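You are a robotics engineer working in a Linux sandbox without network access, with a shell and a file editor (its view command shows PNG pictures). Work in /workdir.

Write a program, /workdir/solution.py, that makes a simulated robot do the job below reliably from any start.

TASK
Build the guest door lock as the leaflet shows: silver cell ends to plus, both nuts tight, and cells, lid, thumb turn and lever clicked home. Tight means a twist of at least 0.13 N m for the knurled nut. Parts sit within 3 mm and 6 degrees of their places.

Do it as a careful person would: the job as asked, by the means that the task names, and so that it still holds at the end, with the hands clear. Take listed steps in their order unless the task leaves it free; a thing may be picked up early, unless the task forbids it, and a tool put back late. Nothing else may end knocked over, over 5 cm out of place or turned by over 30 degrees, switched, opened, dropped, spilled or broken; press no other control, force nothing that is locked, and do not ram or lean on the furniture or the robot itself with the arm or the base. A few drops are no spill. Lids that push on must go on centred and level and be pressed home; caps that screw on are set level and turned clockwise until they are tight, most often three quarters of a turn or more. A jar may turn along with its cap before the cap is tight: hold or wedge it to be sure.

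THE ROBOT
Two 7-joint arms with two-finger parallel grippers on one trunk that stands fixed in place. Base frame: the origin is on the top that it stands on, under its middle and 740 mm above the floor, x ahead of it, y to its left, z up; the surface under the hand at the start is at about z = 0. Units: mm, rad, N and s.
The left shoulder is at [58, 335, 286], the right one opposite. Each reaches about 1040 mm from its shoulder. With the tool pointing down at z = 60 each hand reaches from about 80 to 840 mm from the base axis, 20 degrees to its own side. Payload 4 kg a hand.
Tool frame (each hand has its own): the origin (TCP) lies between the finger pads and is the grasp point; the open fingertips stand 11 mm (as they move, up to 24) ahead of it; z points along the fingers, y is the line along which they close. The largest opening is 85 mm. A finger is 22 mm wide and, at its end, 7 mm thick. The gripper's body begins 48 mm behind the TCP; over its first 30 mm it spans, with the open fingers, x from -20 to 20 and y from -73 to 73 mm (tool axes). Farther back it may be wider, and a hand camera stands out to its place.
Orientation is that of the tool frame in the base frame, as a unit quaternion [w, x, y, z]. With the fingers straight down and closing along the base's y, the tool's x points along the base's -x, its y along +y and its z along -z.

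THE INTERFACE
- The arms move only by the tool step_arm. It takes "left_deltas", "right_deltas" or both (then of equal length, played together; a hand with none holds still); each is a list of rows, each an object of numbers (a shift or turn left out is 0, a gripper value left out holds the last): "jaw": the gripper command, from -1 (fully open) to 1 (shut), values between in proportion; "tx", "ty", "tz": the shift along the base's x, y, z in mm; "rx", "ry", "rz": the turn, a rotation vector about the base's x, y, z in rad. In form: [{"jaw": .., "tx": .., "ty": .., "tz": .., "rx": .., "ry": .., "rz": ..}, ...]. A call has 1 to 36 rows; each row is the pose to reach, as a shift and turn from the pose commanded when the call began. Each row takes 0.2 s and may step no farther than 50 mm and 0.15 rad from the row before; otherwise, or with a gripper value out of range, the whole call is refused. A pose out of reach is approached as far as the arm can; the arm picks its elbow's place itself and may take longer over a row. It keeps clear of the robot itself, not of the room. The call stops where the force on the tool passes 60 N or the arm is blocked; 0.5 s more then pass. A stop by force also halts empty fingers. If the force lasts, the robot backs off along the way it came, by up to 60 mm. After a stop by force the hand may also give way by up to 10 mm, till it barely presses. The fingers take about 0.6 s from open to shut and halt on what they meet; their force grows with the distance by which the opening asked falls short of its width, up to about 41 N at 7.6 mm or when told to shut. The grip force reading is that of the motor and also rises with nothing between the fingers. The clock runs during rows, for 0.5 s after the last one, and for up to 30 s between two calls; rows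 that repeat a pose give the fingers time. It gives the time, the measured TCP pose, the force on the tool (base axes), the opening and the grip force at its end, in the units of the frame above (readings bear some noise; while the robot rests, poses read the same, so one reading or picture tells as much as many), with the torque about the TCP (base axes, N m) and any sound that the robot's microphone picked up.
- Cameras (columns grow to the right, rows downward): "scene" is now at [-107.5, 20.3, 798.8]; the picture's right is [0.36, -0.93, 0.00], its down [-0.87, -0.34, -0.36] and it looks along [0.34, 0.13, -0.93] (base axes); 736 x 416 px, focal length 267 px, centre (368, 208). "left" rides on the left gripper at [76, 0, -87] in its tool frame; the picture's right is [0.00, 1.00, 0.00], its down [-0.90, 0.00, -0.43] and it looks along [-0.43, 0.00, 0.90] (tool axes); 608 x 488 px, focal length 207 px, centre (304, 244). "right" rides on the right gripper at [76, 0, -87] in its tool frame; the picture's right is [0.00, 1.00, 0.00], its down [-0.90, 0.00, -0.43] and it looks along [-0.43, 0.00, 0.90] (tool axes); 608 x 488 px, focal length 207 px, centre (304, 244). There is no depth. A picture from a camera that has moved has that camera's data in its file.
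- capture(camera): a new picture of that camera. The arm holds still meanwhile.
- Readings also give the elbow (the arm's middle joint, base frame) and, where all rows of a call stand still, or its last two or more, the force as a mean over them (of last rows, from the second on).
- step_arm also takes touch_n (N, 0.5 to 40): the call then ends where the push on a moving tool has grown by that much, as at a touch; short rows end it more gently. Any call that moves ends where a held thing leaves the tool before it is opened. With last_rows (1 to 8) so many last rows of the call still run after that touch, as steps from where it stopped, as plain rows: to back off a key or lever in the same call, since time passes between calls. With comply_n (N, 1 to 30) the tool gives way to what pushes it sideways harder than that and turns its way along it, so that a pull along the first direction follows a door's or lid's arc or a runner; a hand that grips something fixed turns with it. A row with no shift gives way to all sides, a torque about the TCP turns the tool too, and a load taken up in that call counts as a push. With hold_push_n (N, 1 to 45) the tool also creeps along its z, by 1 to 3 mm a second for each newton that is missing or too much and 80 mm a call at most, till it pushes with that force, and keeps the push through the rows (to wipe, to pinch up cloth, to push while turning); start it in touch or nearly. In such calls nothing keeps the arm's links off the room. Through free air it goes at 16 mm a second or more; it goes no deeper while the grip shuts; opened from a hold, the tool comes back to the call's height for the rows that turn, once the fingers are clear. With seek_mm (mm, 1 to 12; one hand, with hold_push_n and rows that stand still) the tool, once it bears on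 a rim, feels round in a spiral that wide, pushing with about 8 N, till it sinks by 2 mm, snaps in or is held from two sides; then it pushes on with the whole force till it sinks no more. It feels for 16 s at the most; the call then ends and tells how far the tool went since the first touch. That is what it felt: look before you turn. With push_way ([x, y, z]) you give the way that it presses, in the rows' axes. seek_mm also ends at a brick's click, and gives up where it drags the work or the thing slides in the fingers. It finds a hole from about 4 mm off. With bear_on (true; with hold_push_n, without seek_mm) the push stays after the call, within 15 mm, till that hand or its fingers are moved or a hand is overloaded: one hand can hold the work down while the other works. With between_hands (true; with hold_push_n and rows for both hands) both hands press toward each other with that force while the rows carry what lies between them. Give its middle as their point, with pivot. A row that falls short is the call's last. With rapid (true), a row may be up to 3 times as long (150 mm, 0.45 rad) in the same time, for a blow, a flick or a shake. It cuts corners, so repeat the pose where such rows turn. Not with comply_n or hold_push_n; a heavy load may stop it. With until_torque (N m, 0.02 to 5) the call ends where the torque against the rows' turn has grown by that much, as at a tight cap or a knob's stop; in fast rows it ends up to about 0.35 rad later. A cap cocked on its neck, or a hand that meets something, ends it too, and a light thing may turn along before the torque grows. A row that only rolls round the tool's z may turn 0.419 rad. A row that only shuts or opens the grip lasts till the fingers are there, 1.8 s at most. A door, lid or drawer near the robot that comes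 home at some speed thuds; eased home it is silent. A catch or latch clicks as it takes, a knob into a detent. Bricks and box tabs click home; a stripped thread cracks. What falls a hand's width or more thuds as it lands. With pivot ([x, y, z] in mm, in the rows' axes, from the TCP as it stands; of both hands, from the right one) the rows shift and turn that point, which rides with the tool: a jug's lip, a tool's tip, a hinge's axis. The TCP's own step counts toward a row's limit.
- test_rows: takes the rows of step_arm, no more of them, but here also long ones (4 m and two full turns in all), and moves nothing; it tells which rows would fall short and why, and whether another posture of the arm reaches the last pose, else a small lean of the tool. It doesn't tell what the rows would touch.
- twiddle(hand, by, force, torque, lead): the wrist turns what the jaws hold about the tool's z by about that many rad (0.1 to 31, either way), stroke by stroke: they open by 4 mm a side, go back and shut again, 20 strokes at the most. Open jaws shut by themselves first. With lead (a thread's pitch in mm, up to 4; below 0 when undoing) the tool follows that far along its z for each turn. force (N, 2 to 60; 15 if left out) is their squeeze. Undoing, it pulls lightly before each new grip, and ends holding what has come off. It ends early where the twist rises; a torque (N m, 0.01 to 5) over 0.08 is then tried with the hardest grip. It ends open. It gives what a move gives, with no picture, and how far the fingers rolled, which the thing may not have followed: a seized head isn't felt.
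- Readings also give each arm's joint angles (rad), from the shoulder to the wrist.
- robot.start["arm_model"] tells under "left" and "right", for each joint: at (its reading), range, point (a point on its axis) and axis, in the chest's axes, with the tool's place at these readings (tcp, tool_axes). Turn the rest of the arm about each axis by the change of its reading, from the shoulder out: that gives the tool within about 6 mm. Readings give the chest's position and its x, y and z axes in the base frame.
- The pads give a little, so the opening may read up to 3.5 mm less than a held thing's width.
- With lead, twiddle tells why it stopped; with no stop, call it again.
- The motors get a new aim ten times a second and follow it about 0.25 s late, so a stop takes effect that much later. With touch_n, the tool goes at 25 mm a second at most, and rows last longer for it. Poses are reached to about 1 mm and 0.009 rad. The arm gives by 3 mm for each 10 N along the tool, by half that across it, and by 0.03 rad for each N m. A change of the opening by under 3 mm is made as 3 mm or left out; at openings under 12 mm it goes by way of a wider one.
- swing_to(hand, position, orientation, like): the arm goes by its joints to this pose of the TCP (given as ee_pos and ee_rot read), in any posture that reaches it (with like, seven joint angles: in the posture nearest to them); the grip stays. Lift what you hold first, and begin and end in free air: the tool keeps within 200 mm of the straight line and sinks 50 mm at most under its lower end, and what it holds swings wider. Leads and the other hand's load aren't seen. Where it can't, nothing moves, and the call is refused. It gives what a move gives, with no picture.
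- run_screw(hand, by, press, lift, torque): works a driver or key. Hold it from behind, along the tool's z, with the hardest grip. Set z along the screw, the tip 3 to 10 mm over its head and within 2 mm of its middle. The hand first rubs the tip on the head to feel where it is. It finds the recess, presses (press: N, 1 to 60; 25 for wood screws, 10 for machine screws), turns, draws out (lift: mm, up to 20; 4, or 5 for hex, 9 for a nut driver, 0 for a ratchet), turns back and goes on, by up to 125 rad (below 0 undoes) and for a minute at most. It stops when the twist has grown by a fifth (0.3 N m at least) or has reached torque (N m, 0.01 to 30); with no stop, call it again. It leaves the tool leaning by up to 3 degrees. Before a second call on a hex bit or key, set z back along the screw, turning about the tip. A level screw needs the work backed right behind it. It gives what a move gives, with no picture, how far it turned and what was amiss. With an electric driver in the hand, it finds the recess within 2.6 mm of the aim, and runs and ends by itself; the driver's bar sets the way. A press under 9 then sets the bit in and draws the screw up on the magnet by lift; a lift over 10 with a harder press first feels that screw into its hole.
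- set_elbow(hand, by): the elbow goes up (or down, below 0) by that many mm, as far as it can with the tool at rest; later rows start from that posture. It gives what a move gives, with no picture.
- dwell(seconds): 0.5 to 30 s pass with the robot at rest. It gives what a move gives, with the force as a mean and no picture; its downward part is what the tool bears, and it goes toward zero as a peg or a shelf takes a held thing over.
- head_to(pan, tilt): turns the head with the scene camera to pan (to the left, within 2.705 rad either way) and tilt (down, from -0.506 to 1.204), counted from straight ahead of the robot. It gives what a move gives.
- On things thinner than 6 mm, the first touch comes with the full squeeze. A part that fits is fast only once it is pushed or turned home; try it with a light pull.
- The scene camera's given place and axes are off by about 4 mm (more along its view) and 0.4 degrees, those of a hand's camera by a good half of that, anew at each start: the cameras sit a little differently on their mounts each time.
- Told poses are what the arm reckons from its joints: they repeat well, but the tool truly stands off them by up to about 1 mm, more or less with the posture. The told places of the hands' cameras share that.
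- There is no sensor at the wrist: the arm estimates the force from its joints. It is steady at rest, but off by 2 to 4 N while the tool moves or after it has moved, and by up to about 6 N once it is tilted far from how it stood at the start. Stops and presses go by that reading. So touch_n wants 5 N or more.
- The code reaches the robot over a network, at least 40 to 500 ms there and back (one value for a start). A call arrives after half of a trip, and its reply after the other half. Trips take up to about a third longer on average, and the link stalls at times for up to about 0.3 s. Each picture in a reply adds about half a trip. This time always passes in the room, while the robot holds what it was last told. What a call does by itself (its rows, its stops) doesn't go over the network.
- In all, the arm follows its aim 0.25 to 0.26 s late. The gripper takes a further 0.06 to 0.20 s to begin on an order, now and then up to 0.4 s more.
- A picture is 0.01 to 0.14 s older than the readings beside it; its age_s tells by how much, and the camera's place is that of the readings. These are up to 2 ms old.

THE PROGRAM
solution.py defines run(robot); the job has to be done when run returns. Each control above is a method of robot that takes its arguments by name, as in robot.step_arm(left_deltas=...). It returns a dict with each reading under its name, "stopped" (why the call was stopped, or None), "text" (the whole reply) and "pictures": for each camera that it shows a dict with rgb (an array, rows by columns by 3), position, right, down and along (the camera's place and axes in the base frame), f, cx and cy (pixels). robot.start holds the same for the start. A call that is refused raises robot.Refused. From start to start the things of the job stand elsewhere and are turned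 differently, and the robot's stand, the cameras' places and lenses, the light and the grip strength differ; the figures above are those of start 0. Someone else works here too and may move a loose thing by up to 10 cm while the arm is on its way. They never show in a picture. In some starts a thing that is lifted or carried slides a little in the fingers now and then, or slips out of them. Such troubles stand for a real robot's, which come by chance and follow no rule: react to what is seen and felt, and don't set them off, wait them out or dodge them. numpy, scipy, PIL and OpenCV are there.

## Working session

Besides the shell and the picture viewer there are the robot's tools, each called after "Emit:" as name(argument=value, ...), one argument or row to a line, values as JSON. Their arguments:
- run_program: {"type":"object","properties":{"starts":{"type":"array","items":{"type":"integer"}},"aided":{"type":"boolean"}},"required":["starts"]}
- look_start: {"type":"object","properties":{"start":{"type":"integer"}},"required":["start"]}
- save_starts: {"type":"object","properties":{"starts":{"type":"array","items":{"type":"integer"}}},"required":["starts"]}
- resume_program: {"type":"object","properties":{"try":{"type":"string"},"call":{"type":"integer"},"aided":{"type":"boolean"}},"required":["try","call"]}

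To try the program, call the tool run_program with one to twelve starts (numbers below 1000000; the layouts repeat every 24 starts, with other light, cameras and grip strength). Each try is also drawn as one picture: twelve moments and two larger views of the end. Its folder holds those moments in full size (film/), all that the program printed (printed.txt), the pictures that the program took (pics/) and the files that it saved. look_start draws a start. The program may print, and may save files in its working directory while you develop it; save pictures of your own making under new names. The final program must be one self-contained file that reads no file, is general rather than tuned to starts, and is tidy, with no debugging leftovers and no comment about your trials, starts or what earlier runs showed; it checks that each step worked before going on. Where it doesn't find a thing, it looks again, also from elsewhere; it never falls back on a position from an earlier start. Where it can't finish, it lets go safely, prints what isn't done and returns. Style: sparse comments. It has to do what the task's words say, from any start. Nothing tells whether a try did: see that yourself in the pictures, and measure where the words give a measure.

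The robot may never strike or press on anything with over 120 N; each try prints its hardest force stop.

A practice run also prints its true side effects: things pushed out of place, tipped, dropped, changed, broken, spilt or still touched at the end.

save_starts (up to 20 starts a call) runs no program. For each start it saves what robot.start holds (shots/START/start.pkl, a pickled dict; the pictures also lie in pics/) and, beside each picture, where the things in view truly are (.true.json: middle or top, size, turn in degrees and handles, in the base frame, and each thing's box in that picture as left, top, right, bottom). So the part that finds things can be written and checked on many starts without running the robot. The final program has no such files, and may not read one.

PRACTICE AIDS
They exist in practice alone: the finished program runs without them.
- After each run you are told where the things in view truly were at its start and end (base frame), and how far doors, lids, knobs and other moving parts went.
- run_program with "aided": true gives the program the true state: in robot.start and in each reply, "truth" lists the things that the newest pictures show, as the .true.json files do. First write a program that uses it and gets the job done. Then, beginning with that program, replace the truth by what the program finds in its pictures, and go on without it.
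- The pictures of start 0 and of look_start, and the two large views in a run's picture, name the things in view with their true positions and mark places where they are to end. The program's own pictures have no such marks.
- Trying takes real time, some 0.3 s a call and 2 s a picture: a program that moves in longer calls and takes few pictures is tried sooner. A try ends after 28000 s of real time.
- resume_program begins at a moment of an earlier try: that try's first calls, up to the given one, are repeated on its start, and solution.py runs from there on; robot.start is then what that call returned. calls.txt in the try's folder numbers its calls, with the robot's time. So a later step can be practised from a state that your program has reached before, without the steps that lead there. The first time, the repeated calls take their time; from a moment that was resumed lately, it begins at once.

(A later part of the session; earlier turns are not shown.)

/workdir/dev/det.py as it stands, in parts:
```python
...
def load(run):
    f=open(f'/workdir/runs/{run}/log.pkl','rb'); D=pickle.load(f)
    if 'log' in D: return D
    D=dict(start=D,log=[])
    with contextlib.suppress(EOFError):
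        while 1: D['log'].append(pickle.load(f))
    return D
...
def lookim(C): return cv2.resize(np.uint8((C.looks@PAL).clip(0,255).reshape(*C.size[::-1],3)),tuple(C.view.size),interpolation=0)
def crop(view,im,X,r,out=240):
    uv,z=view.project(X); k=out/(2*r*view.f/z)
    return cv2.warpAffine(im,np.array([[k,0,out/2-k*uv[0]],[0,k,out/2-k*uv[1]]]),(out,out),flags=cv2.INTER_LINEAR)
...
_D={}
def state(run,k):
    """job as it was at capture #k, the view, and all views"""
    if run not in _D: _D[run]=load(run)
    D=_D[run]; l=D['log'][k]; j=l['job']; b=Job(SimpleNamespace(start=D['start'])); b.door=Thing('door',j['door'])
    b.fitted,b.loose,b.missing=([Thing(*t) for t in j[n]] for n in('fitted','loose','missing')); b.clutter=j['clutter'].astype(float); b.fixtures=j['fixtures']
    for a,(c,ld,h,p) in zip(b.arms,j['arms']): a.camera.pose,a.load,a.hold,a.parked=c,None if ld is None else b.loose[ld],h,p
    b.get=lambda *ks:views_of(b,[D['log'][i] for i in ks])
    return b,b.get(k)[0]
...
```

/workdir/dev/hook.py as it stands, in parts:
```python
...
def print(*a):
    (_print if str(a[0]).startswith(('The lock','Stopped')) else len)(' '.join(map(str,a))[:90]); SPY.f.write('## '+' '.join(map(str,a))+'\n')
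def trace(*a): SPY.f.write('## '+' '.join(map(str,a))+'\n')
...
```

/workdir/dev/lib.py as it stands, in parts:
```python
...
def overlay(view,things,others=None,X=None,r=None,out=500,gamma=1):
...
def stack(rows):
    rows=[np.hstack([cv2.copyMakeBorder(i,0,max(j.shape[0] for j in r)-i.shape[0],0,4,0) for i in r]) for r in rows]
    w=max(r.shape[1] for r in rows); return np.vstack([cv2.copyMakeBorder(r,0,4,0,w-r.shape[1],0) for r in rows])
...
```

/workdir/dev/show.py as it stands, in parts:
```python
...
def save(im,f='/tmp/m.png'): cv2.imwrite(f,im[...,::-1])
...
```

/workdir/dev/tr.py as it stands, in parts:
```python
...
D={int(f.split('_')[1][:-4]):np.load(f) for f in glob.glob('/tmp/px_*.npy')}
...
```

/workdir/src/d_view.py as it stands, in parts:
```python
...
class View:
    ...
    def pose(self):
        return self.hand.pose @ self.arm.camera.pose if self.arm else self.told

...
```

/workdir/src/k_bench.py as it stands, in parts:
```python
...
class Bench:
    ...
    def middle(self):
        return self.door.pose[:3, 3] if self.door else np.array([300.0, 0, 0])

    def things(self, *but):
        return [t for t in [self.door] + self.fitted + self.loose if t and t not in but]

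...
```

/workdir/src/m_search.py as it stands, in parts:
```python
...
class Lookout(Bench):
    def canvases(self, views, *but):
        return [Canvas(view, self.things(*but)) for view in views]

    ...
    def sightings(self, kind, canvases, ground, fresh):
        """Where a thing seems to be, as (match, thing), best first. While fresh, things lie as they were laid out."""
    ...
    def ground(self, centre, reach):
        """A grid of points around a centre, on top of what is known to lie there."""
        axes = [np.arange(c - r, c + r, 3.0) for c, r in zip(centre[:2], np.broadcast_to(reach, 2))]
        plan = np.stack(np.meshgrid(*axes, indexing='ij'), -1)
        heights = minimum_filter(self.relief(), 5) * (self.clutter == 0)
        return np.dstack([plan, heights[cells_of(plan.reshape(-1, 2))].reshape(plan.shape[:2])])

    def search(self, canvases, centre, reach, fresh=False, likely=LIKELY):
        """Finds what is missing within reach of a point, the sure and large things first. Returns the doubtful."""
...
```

```bash
cd /workdir; for s in 244 245 246 247; do echo "=== $s"; sed -n '/UPSET/,$p' runs/028_start$s/trace.txt | grep '^##' | grep -v -E 'joints|  at |look near' | sed -E 's/^## +//; s/ +/ /g; s/ z\[.*//; s/ yaw-?[0-9.]+//; s/lean.*TRUE/TRUE/' | cut -c1-130 | head -52; done
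```

```text
=== 244
UPSET nut rot 2.13 [ 387.42 -418.07 103.87]
found nut [ 306.66 -508.96 8.42] up [1. 0. 0.] [0.78 0.69 0.03] TRUE[-1.7 -2. -0.4] tilt90
closer nut [ 305.42 -510.31 8.35] up [ 1. -0. 0.] [0.76 0.54 0.03] TRUE[-0.4 -0.7 -0.4] tilt90
plan nut drag right 20.0 TRUE[-0.4 -0.7 -0.4] tilt90
confirm nut 1.14 [0.67 0.5 0.03] [-0. 0.31 0.51 -0. ] [0.94] TRUE[-0.1 0.4 -0.3] tilt90
found nut [ 302.38 -513.01 6.66] up [-0. -0. 1.] [0.78 0.54 0.02] TRUE[-0.4 -1. 1.3] tilt90
closer nut [ 301.4 -514.37 8.36] up [ 1. -0. 0.] [0.79 0.52 0.02] TRUE[ 0.6 0.4 -0.4] tilt90
plan nut detour right 12.0 TRUE[ 0.6 0.4 -0.4] tilt90
confirm nut 1.29 [0.74 0.56 0. ] [-0.02 0.87 0.32 -0. ] [1.28] TRUE[ 0. 0.1 -0.4] tilt90
plan nut detour right 11.9 TRUE[ 0. 0.1 -0.4] tilt90
confirm nut 1.22 [0.73 0.49 0. ] [-0.02 0.03 0.13 -0. ] [1.21] TRUE[-0. 0.3 -0.4] tilt90
found nut [444.75 95.61 6.64] up [ 0. -0. 1.] [0.85 0.61 0. ] TRUE[ 0.3 -0.6 0.4] tilt0
closer nut [445.1 95.63 6.58] up [ 0. -0. 1.] [0.88 0.65 0.01] TRUE[-0.1 -0.6 0.4] tilt0
plan nut direct right 1.0 TRUE[-0.1 -0.6 0.4] tilt0
READY TRUE[-0.1 -0.6 0.4] tilt0
confirm nut 1.46 [0.84 0.62 0.01] [-0.15 0.22 -0.02 0. ] [1.46] TRUE[-0.2 -0.9 0.4] tilt0
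UPSET nut over rot 1.05 [227.38 -14.73 119.47]
look all over nut
look all over nut
found nut [196.48 -66.3 67.61] up [-0.07 -0.23 0.97] [0.31 0.56 0.04] TRUE[1.5 1.3 1.4] tilt90
closer nut [197.16 -65.57 68.47] up [1. 0. 0.] [0.18 0.58 0.04] TRUE[0.8 0.6 0.5] tilt90
plan nut detour right 17.8 TRUE[0.8 0.6 0.5] tilt90
confirm nut 0.18 [-0.23 0.57 0.17] [-0.35 -1.35 10.95 0. ] [0.12, 0.02] TRUE[-0.3 2.8 0.2] tilt90
plan nut drag left 20.0 TRUE[-0.3 2.8 0.2] tilt90
confirm nut 0.53 [0.12 0.42 0.01] [-0.01 -1.83 10.31 0. ] [0.53, -0.08] TRUE[ 1.5 -0.1 0.2] tilt90
plan nut detour left 15.1 TRUE[ 1.5 -0.1 0.2] tilt90
confirm nut 1.02 [0.56 0.51 0.05] [ 0.02 -0.41 -0.52 0. ] [0.95] TRUE[1.2 0.4 0.2] tilt90
found nut [392.58 -63.7 6.63] up [ 0. -0. 1.] [0.86 0.54 0.01] TRUE[ 0.4 -0.3 0.4] tilt0
closer nut [392.67 -63.87 6.59] up [-0. -0. 1.] [0.9 0.54 0. ] TRUE[ 0.3 -0.1 0.4] tilt0
plan nut direct left 1.3 TRUE[ 0.3 -0.1 0.4] tilt0
READY TRUE[ 0.3 -0.1 0.4] tilt0
confirm nut 1.2 [0.73 0.47 0. ] [-0.16 -0.4 -0.01 0. ] [1.19] TRUE[ 0.7 -0.3 0.4] tilt0
UPSET nut rot 1.46 [ 401.88 -166.57 64.73]
found nut [395.87 -68.01 6.76] up [-0. 0. -1.] [0.83 0.7 0. ] TRUE[0.1 0. 0.2] tilt180
closer nut [396.05 -67.98 7.31] up [-0. 0. -1.] [0.84 0.69 0. ] TRUE[-0. -0. -0.3] tilt180
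plan nut detour left 42.3 TRUE[-0. -0. -0.3] tilt180
confirm nut 1.37 [0.73 0.69 0.05] [ 1.03 0.52 -0.04 0.02] [1.35, 0.21] TRUE[ 0.5 1. -0.3] tilt180
found nut [399.7 -61.03 8.43] up [ 1. -0. 0.] [0.78 0.54 0.02] TRUE[ 0.3 -1. -0.4] tilt90
closer nut [399.94 -61.09 8.35] up [ 1. -0. 0.] [0.78 0.51 0.01] TRUE[ 0.1 -0.9 -0.3] tilt90
plan nut detour left 10.5 TRUE[ 0.1 -0.9 -0.3] tilt90
confirm nut 0.83 [0.47 0.36 0. ] [-0. 0.82 0.14 -0. ] [0.84] TRUE[ 0. -0.8 -0.4] tilt90
found nut [ 404.1 -160.94 6.64] up [-0. -0. 1.] [0.83 0.41 0. ] TRUE[-0.1 -0.1 0.4] tilt0
closer nut [ 403.86 -160.36 6.53] up [ 0. -0. 1.] [0.9 0.46 0. ] TRUE[ 0.1 -0.6 0.5] tilt0
plan nut direct left 1.2 TRUE[ 0.1 -0.6 0.5] tilt0
READY TRUE[ 0.1 -0.6 0.5] tilt0
=== 245
UPSET nut rot 2.13 [ 412.89 -303.42 66.37]
found nut [ 445.62 -335.83 6.66] up [ 0. -0. 1.] [0.65 0.46 0. ] TRUE[-2.6 -2.2 1.3] tilt90
closer nut [ 445.73 -335.94 6.65] up [-0. -0. 1.] [0.7 0.39 0. ] TRUE[-2.7 -2.1 1.4] tilt90
plan nut direct right 2.5 TRUE[-2.7 -2.1 1.4] tilt90
READY TRUE[-2.7 -2.1 1.4] tilt90
confirm nut 1.14 [0.79 0.35 0.01] [ 0.65 -0.74 0.01 -0. ] [1.09, 0.26] TRUE[-1.8 -1.9 1.3] tilt90
UPSET nut over rot 2.14 [ 226.95 -153.19 129.06]
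found cell [ 263.36 -262.92 66.86] up [-0. -0. 1.] [0.37 0.7 0.07] TRUE[-6.4 -3.1 9.1] tilt2
closer cell [ 262.02 -266.28 70.92] up [-0. -0. 1.] [0.35 0.56 0.09] TRUE[-5. 0.3 5.1] tilt2
found nut [ 263.46 -162.21 97.27] up [ 1. -0.04 0.02] [0.31 0.61 0.03] TRUE[-0.5 -0.8 -2.3] tilt90
closer nut [ 264.47 -163.24 94.5 ] up [ 1. -0. 0.] [0.35 0.56 0.03] TRUE[-1.5 0.2 0.5] tilt90
plan nut detour right 12.8 TRUE[-1.5 0.2 0.5] tilt90
confirm nut 0.38 [-0.15 0.58 0.04] [-0.08 0.37 0.35 -0. ] [0.72, 0.52] TRUE[-1.4 -0.2 0.4] tilt90
found nut [485.89 71.46 6.65] up [-0. -0. 1.] [0.76 0.49 0. ] TRUE[-1.9 0.5 0.3] tilt0
closer nut [485.44 71.56 6.66] up [-0. -0. 1.] [0.81 0.52 0.01] TRUE[-1.4 0.4 0.3] tilt0
plan nut direct left 1.7 TRUE[-1.4 0.4 0.3] tilt0
READY TRUE[-1.4 0.4 0.3] tilt0
confirm nut 1.04 [0.51 0.56 0.02] [ 0.49 0.22 0.03 -0.01] [1.03, 0.33] TRUE[-0.9 0.4 0.3] tilt0
UPSET nut rot 2.14 [462.22 -12.38 90.06]
found nut [528.04 -36.93 6.63] up [-0. -0. 1.] [0.71 0.46 0.22] TRUE[-1. -1.1 1.4] tilt90
closer nut [528.23 -37.05 8.38] up [1. 0. 0.] [0.62 0.5 0.23] TRUE[-1.2 -0.9 -0.4] tilt90
plan nut detour right 12.0 TRUE[-1.2 -0.9 -0.4] tilt90
confirm nut 0.51 [0.31 0.6 0.4 ] [-0. 1.38 0.44 -0. ] [0.25] TRUE[-0.6 -0.7 -0.4] tilt90
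plan nut detour right 13.6 TRUE[-0.6 -0.7 -0.4] tilt90
confirm nut 0.68 [0.5 0.54 0.36] [-0.01 -0.54 -0.98 0. ] [] TRUE[-1.6 -0.3 -0.4] tilt90
found nut [511.41 116.97 6.62] up [-0. -0. 1.] [0.8 0.5 0.01] TRUE[-1.4 0. 0.4] tilt0
closer nut [511.53 116.99 6.5 ] up [-0. -0. 1.] [0.84 0.52 0.02] TRUE[-1.5 0. 0.5] tilt0
plan nut direct left 1.7 TRUE[-1.5 0. 0.5] tilt0
READY TRUE[-1.5 0. 0.5] tilt0
confirm nut 1.25 [0.78 0.51 0.04] [-0.05 -0.12 -0.02 -0. ] [1.25] TRUE[-1.4 0.1 0.5] tilt0
UPSET nut over rot 1.05 [ 269.66 -129.83 107.99]
found nut [ 286.06 -117.31 66.75] up [ 0. 0. -1.] [0.72 0.56 0.07] TRUE[-0.1 -0.7 1.2] tilt180
closer nut [ 286.68 -117.49 67.55] up [ 0. 0. -1.] [0.54 0.54 0.09] TRUE[-0.7 -0.5 0.5] tilt180
plan nut detour right 43.1 TRUE[-0.7 -0.5 0.5] tilt180
confirm nut 0.59 [0.03 0.59 0.03] [ 1.29 -0.69 -0.14 0.06] [0.61, 0.56] TRUE[0.6 0.2 0.3] tilt180
plan nut detour right 43.7 TRUE[0.6 0.2 0.3] tilt180
confirm nut 0.82 [0.56 0.46 0.19] [-9.63 -1.18 -0.01 -0.01] [0.88, 0.6] TRUE[10.2 -1.5 0.3] tilt180
nut: there is no way to take it
found nut [ 286.21 -117.56 66.78] up [-0. 0. -1.] [0.68 0.55 0.09] TRUE[-0.2 -0.4 1.2] tilt180
closer nut [ 286.65 -117.56 67.61] up [-0. 0. -1.] [0.52 0.53 0.09] TRUE[-0.6 -0.4 0.4] tilt180
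plan nut detour right 43.0 TRUE[-0.6 -0.4 0.4] tilt180
confirm nut 0.59 [0.08 0.55 0.03] [ 1.38 -0.73 -0.12 -0.03] [0.77, 0.72] TRUE[0.7 0.3 0.3] tilt180
plan nut detour right 43.6 TRUE[0.7 0.3 0.3] tilt180
confirm nut 0.82 [0.53 0.47 0.18] [-9.43 -1.06 -0.01 -0.01] [0.87, 0.68] TRUE[10.2 -0.5 0.3] tilt180
nut: there is no way to take it
found nut [ 286.67 -117.97 66.83] up [-0. 0. -1.] [0.72 0.61 0.1 ] TRUE[-0.7 -0. 1.2] tilt180
closer nut [ 286.86 -117.79 67.62] up [ 0. 0. -1.] [0.55 0.59 0.09] TRUE[-0.9 -0.2 0.4] tilt180
plan nut detour right 43.0 TRUE[-0.9 -0.2 0.4] tilt180
confirm nut 0.59 [0.03 0.59 0.03] [ 1.07 -0.28 -0.18 -0.04] [0.76, 0.64] TRUE[0.2 0.1 0.2] tilt180
plan nut detour right 43.6 TRUE[0.2 0.1 0.2] tilt180
confirm nut 0.79 [0.49 0.48 0.18] [-9.78 0.34 -0.01 0.01] [0.85, 0.45] TRUE[10. 0.9 0.2] tilt180
nut: there is no way to take it
=== 246
UPSET trouble it slipped out
look all over nut
look all over nut
look all over nut
FAIL the nut is not to be found
=== 247
UPSET nut rot 1.45 [142.74 -46.81 118.22]
look all over nut
look all over nut
found nut [179.39 -45.82 8.42] up [ 1. -0. 0.] [0.55 0.62 0.08] TRUE[-1.4 -1.2 -0.4] tilt91
closer nut [184.02 -46.3 8.42] up [ 1. -0. -0.] [0.26 0.51 0.1 ] TRUE[-6. -0.7 -0.4] tilt91
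found nut [179.76 -45.22 8.43] up [1. 0. 0.] [0.58 0.62 0.08] TRUE[-1.8 -1.8 -0.4] tilt91
closer nut [183.16 -44.81 8.46] up [1. 0. 0.] [0.3 0.43 0.1 ] TRUE[-5.2 -2.2 -0.5] tilt91
nut: there is no way to take it
found nut [179.93 -45.34 8.44] up [1. 0. 0.] [0.56 0.63 0.06] TRUE[-1.9 -1.7 -0.4] tilt91
closer tailpiece [420.3 202.54 33.71] up [-0. -0. 1.] [0.77 0.74 0.02] TRUE[-0.3 0.5 0.3] tilt0
look all over nut
found nut [179.17 -44.91 8.4 ] up [1. 0. 0.] [0.52 0.66 0.07] TRUE[-1.2 -2.1 -0.4] tilt91
closer tailpiece [420.3 202.54 33.71] up [-0. -0. 1.] [0.77 0.74 0.02] TRUE[-0.3 0.5 0.3] tilt0
look all over nut
found nut [180.92 -45.38 8.43] up [ 1. -0. 0.] [0.53 0.56 0.09] TRUE[-2.9 -1.6 -0.4] tilt91
closer nut [183.35 -44.79 8.43] up [ 1. -0. -0.] [0.26 0.49 0.1 ] TRUE[-5.4 -2.2 -0.4] tilt91
found nut [180.44 -46.07 8.45] up [1. 0. 0.] [0.64 0.63 0.06] TRUE[-2.4 -0.9 -0.4] tilt91
closer nut [183.75 -46.67 8.44] up [ 1. 0. -0.] [0.32 0.47 0.09] TRUE[-5.7 -0.3 -0.4] tilt91
nut: there is no way to take it
found nut [179.51 -45.35 8.43] up [ 1. -0. 0.] [0.62 0.62 0.06] TRUE[-1.5 -1.6 -0.4] tilt91
closer tailpiece [420.3 202.54 33.71] up [-0. -0. 1.] [0.77 0.74 0.02] TRUE[-0.3 0.5 0.3] tilt0
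look all over nut
found nut [180.52 -44.59 8.43] up [1. 0. 0.] [0.51 0.58 0.08] TRUE[-2.5 -2.4 -0.4] tilt91
closer tailpiece [420.3 202.54 33.71] up [-0. -0. 1.] [0.77 0.74 0.02] TRUE[-0.3 0.5 0.3] tilt0
look all over nut
found nut [179.91 -45.28 8.43] up [1. 0. 0.] [0.52 0.63 0.08] TRUE[-1.9 -1.7 -0.4] tilt91
closer nut [183.62 -45.12 8.46] up [1. 0. 0.] [0.25 0.48 0.1 ] TRUE[-5.6 -1.9 -0.5] tilt91
found nut [180.02 -45.82 8.44] up [1. 0. 0.] [0.59 0.67 0.05] TRUE[-2. -1.2 -0.4] tilt91
closer nut [184.02 -46.53 8.44] up [ 1. 0. -0.] [0.3 0.43 0.09] TRUE[-6. -0.5 -0.4] tilt91
nut: there is no way to take it
found nut [180.22 -45.44 8.43] up [1. 0. 0.] [0.56 0.64 0.12] TRUE[-2.2 -1.6 -0.4] tilt91
closer tailpiece [420.3 202.54 33.71] up [-0. -0. 1.] [0.77 0.74 0.02] TRUE[-0.3 0.5 0.3] tilt0
look all over nut
found nut [179.68 -44.75 8.42] up [ 1. -0. 0.] [0.53 0.62 0.07] TRUE[-1.7 -2.2 -0.4] tilt91
closer tailpiece [420.3 202.54 33.71] up [-0. -0. 1.] [0.77 0.74 0.02] TRUE[-0.3 0.5 0.3] tilt0
look all over nut
found nut [179.56 -45.02 8.44] up [ 1. -0. 0.] [0.46 0.66 0.06] TRUE[-1.6 -2. -0.4] tilt91
closer nut [183.59 -44.81 8.47] up [1. 0. 0.] [0.26 0.46 0.09] TRUE[-5.6 -2.2 -0.5] tilt91
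nut: there is no way to take it
found nut [179.69 -45.76 8.42] up [ 1. -0. 0.] [0.59 0.64 0.06] TRUE[-1.7 -1.2 -0.4] tilt91
closer tailpiece [420.3 202.54 33.71] up [-0. -0. 1.] [0.77 0.74 0.02] TRUE[-0.3 0.5 0.3] tilt0
look all over nut
found nut [180.53 -44.62 8.44] up [ 1. -0. 0.] [0.57 0.61 0.06] TRUE[-2.5 -2.4 -0.4] tilt91
closer tailpiece [420.3 202.54 33.71] up [-0. -0. 1.] [0.77 0.74 0.02] TRUE[-0.3 0.5 0.3] tilt0
look all over nut
found nut [179.38 -45.26 8.42] up [ 1. -0. 0.] [0.53 0.62 0.09] TRUE[-1.4 -1.7 -0.4] tilt91
closer nut [183.21 -44.78 8.45] up [1. 0. 0.] [0.26 0.49 0.1 ] TRUE[-5.2 -2.2 -0.5] tilt91
found nut [179.68 -45.65 8.43] up [ 1. -0. 0.] [0.58 0.63 0.05] TRUE[-1.7 -1.4 -0.4] tilt91
closer nut [184.18 -46.47 8.43] up [ 1. 0. -0.] [0.3 0.44 0.09] TRUE[-6.2 -0.5 -0.4] tilt91
nut: there is no way to take it
found nut [180.05 -45.65 8.43] up [ 1. -0. 0.] [0.62 0.6 0.11] TRUE[-2. -1.4 -0.4] tilt91
closer tailpiece [420.3 202.54 33.71] up [-0. -0. 1.] [0.77 0.74 0.02] TRUE[-0.3 0.5 0.3] tilt0
```

```bash
cd /workdir/dev; export OMP_NUM_THREADS=1; cat mknet.py | head -80; ./p <<'EOF'
from det import *
import det
R=[]
for s,zmin in ((242,60),(243,60),(244,60),(245,60),(247,0)):
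    run=f'028_start{s}'; D=load(run); det._D[run]=D; row=[]
    last=None
    cand=[]
    for k,l in enumerate(D['log']):
        if l['h']=='scene' or not l['job'] or not l['truth']: continue
        T=[t for t in l['truth'] if t['name']=='knurled nut' and (t['centre'][2]>zmin if zmin else abs(t['centre'][0]-178)<4)]
        if T and k>30:
            d=norm(np.array(l['pic']['position'])-T[0]['centre'])
            if 130<d<215: cand.append((k,T[0]['centre']))
    pick=[cand[i] for i in np.linspace(0,len(cand)-1,4).astype(int)]
    for k,X0 in pick:
        b,v=state(run,k); c,=b.canvases([v],*[t for t in b.loose if t.kind=='nut'])
        row+=[crop(v,v.rgb,np.array(X0,float),28,150),crop(v,lookim(c),np.array(X0,float),28,150)]
    print(s,[k for k,_ in pick])
    R.append(row); det._D.clear()
save(stack(R))
EOF
```

```text
from tr import *
cols=list(range(11)); T=table(sorted(D)); best=None
for seed in range(1,int(sys.argv[1])+1):
    P=train(*T,cols,16,40000,seed); r=report(P,cols,sorted(D)); print(r,flush=True)
    if best is None or r<best[0]: best=r,P
W1,b1,W2,b2=best[1]
k=np.abs(W2).max(1)/9.9; k=np.minimum(k,9.99/np.abs(W1).max(0)); W2=W2/k[:,None]; W1=W1*k; b1=b1*k
Wi=np.rint(np.c_[W1.T,b1]*100).astype(int); Wo=np.rint(W2*10).astype(int); bo=np.rint((b2-b2.mean())*10).astype(int)
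print(report((Wi[:,:-1].T/100,Wi[:,-1]/100,Wo/10,bo/10),cols,sorted(D)))
M=np.vstack([np.c_[Wi,Wo],np.r_[np.zeros(11,int),100,bo]])
text='\n'.join(''.join('%5d'%x for x in r) for r in M)
s=open('/workdir/src/e_find.py').read(); i=s.index("NET = np.array('''")+len("NET = np.array('''"); j=s.index("'''",i)
open('/workdir/src/e_find.py','w').write(s[:i]+'\n'+text+'\n'+s[j:])
242 [44, 58, 73, 88]
243 [44, 45, 46, 47]
244 [50, 60, 72, 76]
245 [40, 67, 78, 89]
247 [55, 96, 154, 204][ WARN:0@10.930] global loadsave.cpp:1063 imwrite_ Unsupported depth image for selected encoder is fallbacked to CV_8U.
```

View /tmp/m.png

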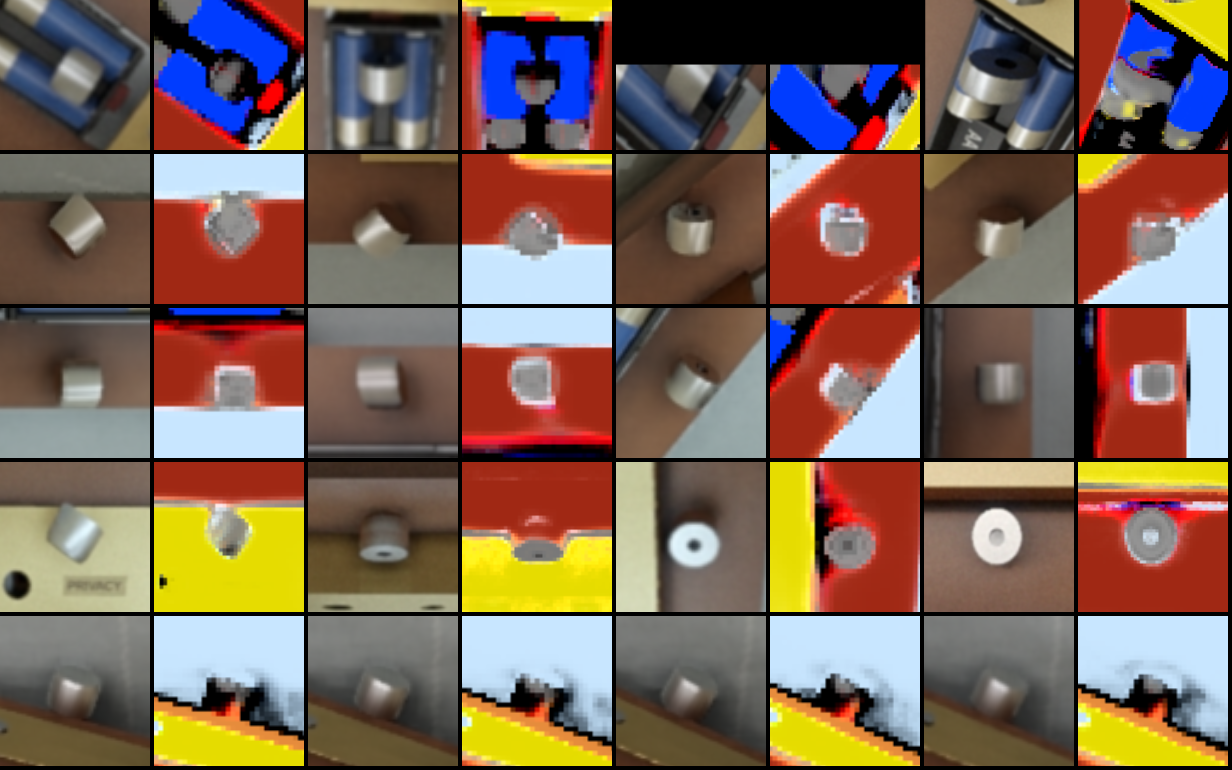

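```bash
cd /workdir/dev; export OMP_NUM_THREADS=1; cat > nutset.py <<'EOF'
# builds /tmp/nutset.pkl : list of (run,state k,[view ks],truth) with light logs
from det import *
import det,re
out=[]; logs={}
for s in (240,241,242,243,244,245,247):
    run=f'028_start{s}'; D=load(run); L=D['log']; caps=[]; seen=False; cnt={}
    for line in open(f'/workdir/runs/{run}/trace.txt'):
        m=re.search(r'capture \w+ #(\d+)',line)
        if m: caps.append(int(m.group(1))); continue
        if 'UPSET' in line: seen=True
        if not seen: continue
        kind='pair' if '  found nut' in line else 'four' if '  closer' in line else 'one' if 'confirm nut' in line else None
        if line.startswith('## look all over') and prev.startswith('## look near'): kind='pair'
        if line.startswith('##'): prev=line
        if not kind: continue
        ks=caps[-{'pair':2,'four':4,'one':1}[kind]:]
        cam=np.array(L[ks[-1]]['pic']['position'])
        T=[t for t in L[ks[-1]]['truth'] if t['name']=='knurled nut' and norm(cam[:2]-t['centre'][:2])<150 and all(kd!='nut' or norm(p[:2,3]-t['centre'][:2])>10 for kd,p in L[ks[-1]]['job']['fitted'])]
        if not T: continue
        key=(kind,tuple(np.round(np.array(T[0]['centre'])/6)),round(T[0]['tilt']/30)); cnt[key]=cnt.get(key,0)+1
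        if cnt[key]>2: continue
        out.append((run,kind,ks,T[0]))
    need={k for r,_,ks,_ in out if r==run for k in ks}
    logs[run]=dict(start=D['start'],log={k:L[k] for k in need})
pickle.dump((out,logs),open('/tmp/nutset.pkl','wb')); print(len(out),[sum(o[1]==k for o in out) for k in('pair','four','one')])
EOF
python nutset.py
cat > nutev.py <<'EOF'
from det import *
import det,time,multiprocessing as mp
CASES,LOGS=pickle.load(open('/tmp/nutset.pkl','rb')); det._D.update(LOGS)
def setup(i):
    run,kind,ks,T=CASES[i]; b,v=state(run,ks[-1])
    for t in [t for t in b.loose if t.kind=='nut']: b.loose.remove(t); b.missing.append(t)
    return b,b.canvases(b.get(*ks)),np.array(T['centre'],float)
def tiltof(t): return np.degrees(np.arccos(np.clip(t.pose[2,2],-1,1)))
def one(i):
    run,kind,ks,T=CASES[i]; b,C,X0=setup(i); Lookout.log.clear()
    r=b.sightings('nut',C,b.ground(X0,120),False); F=Lookout.log[-1][2]
    good=lambda t: norm((t.middle-X0)*[1,1,.7])<3.5 and abs(tiltof(t)-T['tilt'])<35
    g=max([q for q,t,_ in F if good(t)],default=-1); near=max([q for q,t,_ in F if not good(t) and norm(t.middle-X0)<18],default=-1); far=max([q for q,t,_ in F if norm(t.middle-X0)>=18],default=-1)
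    return g,near,far
def evaluate(show=True):
    t0=time.time()
    with mp.Pool(2) as p: R=np.array(p.map(one,range(len(CASES)),1))
    for i,(g,n,f) in enumerate(R):
        if show and (g<max(n,f)+0.02 or g<0.72 or f>0.5): print(i,CASES[i][0][-3:],CASES[i][1],CASES[i][3]['centre'],CASES[i][3]['tilt'],'good %.2f near %.2f far %.2f'%(g,n,f))
    for kind in('pair','four','one'):
        r=R[[c[1]==kind for c in CASES]]; print(kind,len(r),'right',(r[:,0]>r[:,1:].max(1)).sum(),'>0.7',(r[:,0]>0.7).sum(),'far>0.5',(r[:,2]>0.5).sum(),'margin %.3f'%np.clip(r[:,0]-r[:,1],-.2,.2).mean())
    print('%.0f s'%(time.time()-t0)); return R
EOF
./p <<'EOF'
from nutev import *
evaluate()
EOF
```

```text
89 [30, 31, 28]
10 240 four [245.0, -46.0, 68.0] 0 good 0.99 near 0.76 far 1.38
20 241 one [337.0, -121.0, 68.0] 0 good -1.00 near 0.88 far 0.13
21 241 one [337.0, -121.0, 68.0] 0 good -1.00 near 0.91 far -1.00
24 242 one [402.0, -689.0, 8.0] 90 good 1.01 near 1.09 far -1.00
28 242 pair [295.0, -404.0, 86.0] 91 good 0.65 near 0.45 far 0.68
29 242 four [295.0, -404.0, 86.0] 91 good -1.00 near -1.00 far 0.52
30 242 pair [295.0, -404.0, 86.0] 91 good -1.00 near -1.00 far 0.67
31 242 four [295.0, -404.0, 86.0] 91 good 0.26 near 0.28 far 0.45
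36 243 four [355.0, -76.0, 69.0] 90 good 0.69 near 0.57 far -1.00
39 244 pair [302.0, -514.0, 8.0] 90 good 1.31 near 1.30 far -1.00
41 244 one [302.0, -514.0, 8.0] 90 good 1.22 near 1.28 far -1.00
42 244 one [302.0, -514.0, 8.0] 90 good 1.12 near 1.21 far -1.00
46 244 pair [198.0, -65.0, 69.0] 90 good 0.63 near 0.69 far -1.00
47 244 pair [198.0, -65.0, 69.0] 90 good 0.59 near 0.59 far -1.00
48 244 four [198.0, -65.0, 69.0] 90 good 0.66 near 0.41 far 0.00
49 244 one [198.0, -65.0, 69.0] 90 good -1.00 near 0.19 far 0.05
50 244 one [198.0, -65.0, 69.0] 90 good 0.58 near 0.60 far -1.00
56 244 one [396.0, -68.0, 7.0] 180 good 1.35 near 1.12 far 0.53
59 244 one [400.0, -62.0, 8.0] 90 good 0.74 near 0.84 far -1.00
62 245 pair [443.0, -338.0, 8.0] 90 good 1.11 near 1.11 far -1.00
63 245 four [443.0, -338.0, 8.0] 90 good 1.00 near 1.08 far -1.00
64 245 one [443.0, -338.0, 8.0] 90 good 0.95 near 1.08 far 0.29
68 245 one [263.0, -163.0, 95.0] 90 good -1.00 near -1.00 far 0.76
72 245 pair [527.0, -38.0, 8.0] 90 good 0.94 near 0.95 far -1.00
74 245 one [527.0, -38.0, 8.0] 90 good -1.00 near -1.00 far -1.00
75 245 one [527.0, -38.0, 8.0] 90 good -1.00 near -1.00 far -1.00
81 245 one [286.0, -118.0, 68.0] 180 good -1.00 near 0.57 far 0.65
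82 245 one [286.0, -118.0, 68.0] 180 good -1.00 near 0.89 far 0.66
85 247 pair [178.0, -47.0, 8.0] 91 good 0.51 near 0.55 far 0.07
86 247 pair [178.0, -47.0, 8.0] 91 good 0.29 near 0.58 far 0.12
87 247 four [178.0, -47.0, 8.0] 91 good 0.36 near 0.60 far -0.31
88 247 four [178.0, -47.0, 8.0] 91 good 0.49 near 0.55 far -0.24
pair 30 right 23 >0.7 24 far>0.5 2 margin 0.099
four 31 right 25 >0.7 25 far>0.5 2 margin 0.129
one 28 right 14 >0.7 19 far>0.5 4 margin 0.020
230 s
```

```bash
cd /workdir/dev; export OMP_NUM_THREADS=1; ./p <<'EOF'
from nutev import *
R=[]
for i in (10,20,24,39,41,63,74,81):
    b,C,X0=setup(i); Lookout.log.clear(); T=CASES[i][3]
    b.sightings('nut',C,b.ground(X0,120),False); F=Lookout.log[-1][2]
    good=[f for f in F if norm((f[1].middle-X0)*[1,1,.7])<3.5 and abs(tiltof(f[1])-T['tilt'])<35]
    bad=[f for f in F if f not in good]
    c=C[-1]; row=[]
    print(i,[(f[1].middle.round(),round(tiltof(f[1])),np.array(f[1].dbg)) for f in good[:1]+bad[:1]])
    row=[overlay(c.view,[f[1] for f in G[:1]],b.things(),(G[0][1].middle if G and i in (10,81) else X0),20,200) for G in (good,bad)]+[crop(c.view,lookim(c),X0,20,200)]
    R.append(row)
save(stack([R[k]+R[k+1] for k in range(0,8,2)]))
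EOF
```

```text
10 [(array([245., -46.,  67.]), 0, array([0.42, 0.61, 0.04])), (array([ 274., -149.,    7.]), 0, array([0.72, 0.69, 0.03]))]
20 [(array([ 331., -123.,   68.]), 90, array([0.47, 0.55, 0.05]))]
24 [(array([ 403., -689.,    8.]), 90, array([0.74, 0.35, 0.  ])), (array([ 400., -688.,    7.]), 0, array([0.74, 0.37, 0.01]))]
39 [(array([ 301., -514.,    8.]), 90, array([0.84, 0.56, 0.01])), (array([ 302., -513.,    7.]), 0, array([0.79, 0.52, 0.01]))]
41 [(array([ 302., -514.,    8.]), 90, array([0.74, 0.56, 0.  ])), (array([ 300., -513.,    7.]), 0, array([0.74, 0.54, 0.  ]))]
63 [(array([ 445., -336.,    8.]), 90, array([0.72, 0.36, 0.  ])), (array([ 446., -336.,    7.]), 0, array([0.69, 0.38, 0.  ]))]
74 []
81 [(array([ 217., -173.,   96.]), 90, array([0.59, 0.72, 0.49]))]
```

View /tmp/m.png

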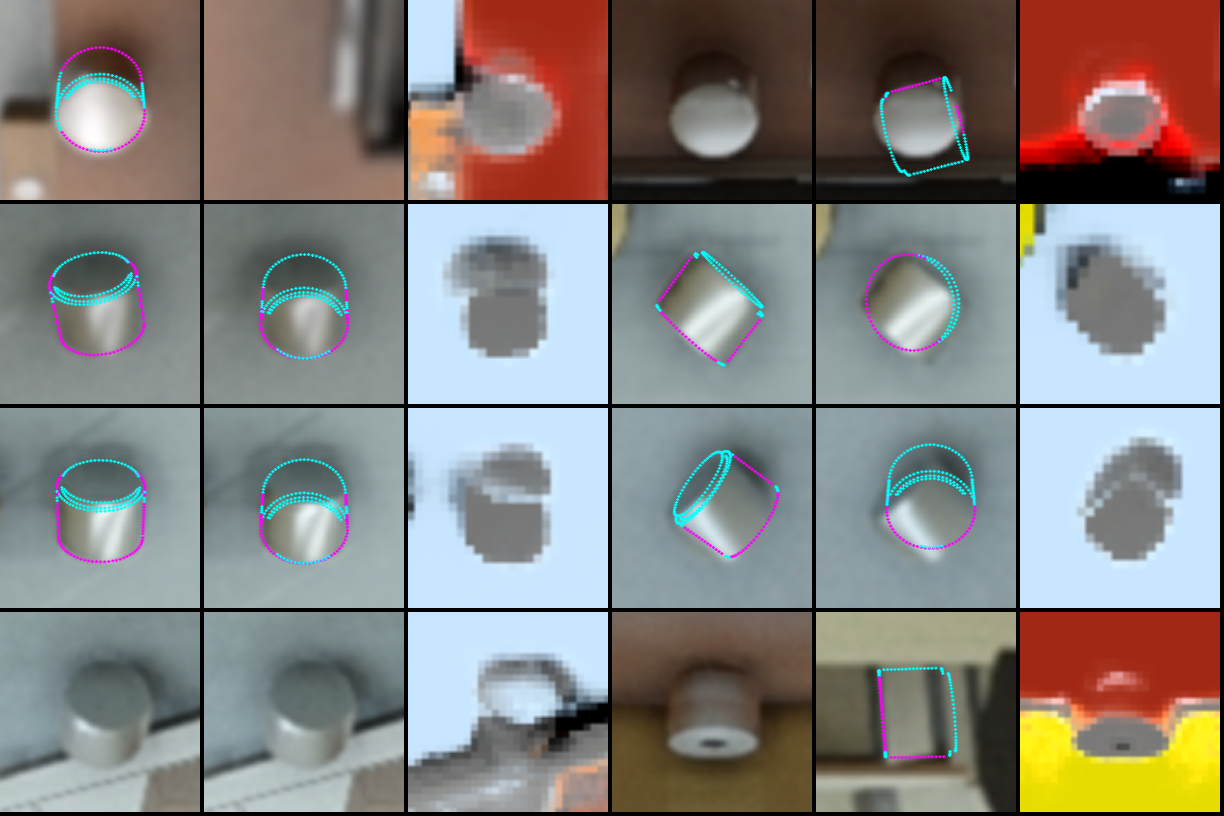

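```bash
cd /workdir; ls; wc -l src/*.py; ls dev; ls runs | tail -20
```

```text
__pycache__
dev
old
pics
runs
shots
solution.py
src
start0
    80 src/a_geom.py
   158 src/b_shape.py
    24 src/c2_grip.py
   120 src/c_models.py
   208 src/d_view.py
   198 src/e_find.py
   281 src/g_arm.py
   210 src/h_plan.py
   165 src/k_bench.py
   331 src/m_search.py
   383 src/p_job.py
  2158 total
aid.py
ba.py
base.py
build.sh
conf.py
d1.py
d2.py
d3.py
det.py
e1.py
e2.py
e3.py
e4.py
flip.py
grid.py
hook.py
insp.py
lay.py
leaf.py
lev.py
lib.py
mem.py
mknet.py
net.pkl
nutev.py
nutset.py
offline.py
p
plans.py
px.py
resume.py
show.py
st.py
state.py
sub.py
t1.py
t2.py
t3.py
t4.py
t5.py
t_survey.py
t_up.py
tight.py
tr.py
tune.py
tv.sh
us.sh
025_start38
025_start39
025_start40
025_start41
025_start42
025_start43
025_start44
025_start45
025_start46
025_start47
026_start37
027_start37
028_start240
028_start241
028_start242
028_start243
028_start244
028_start245
028_start246
028_start247
```

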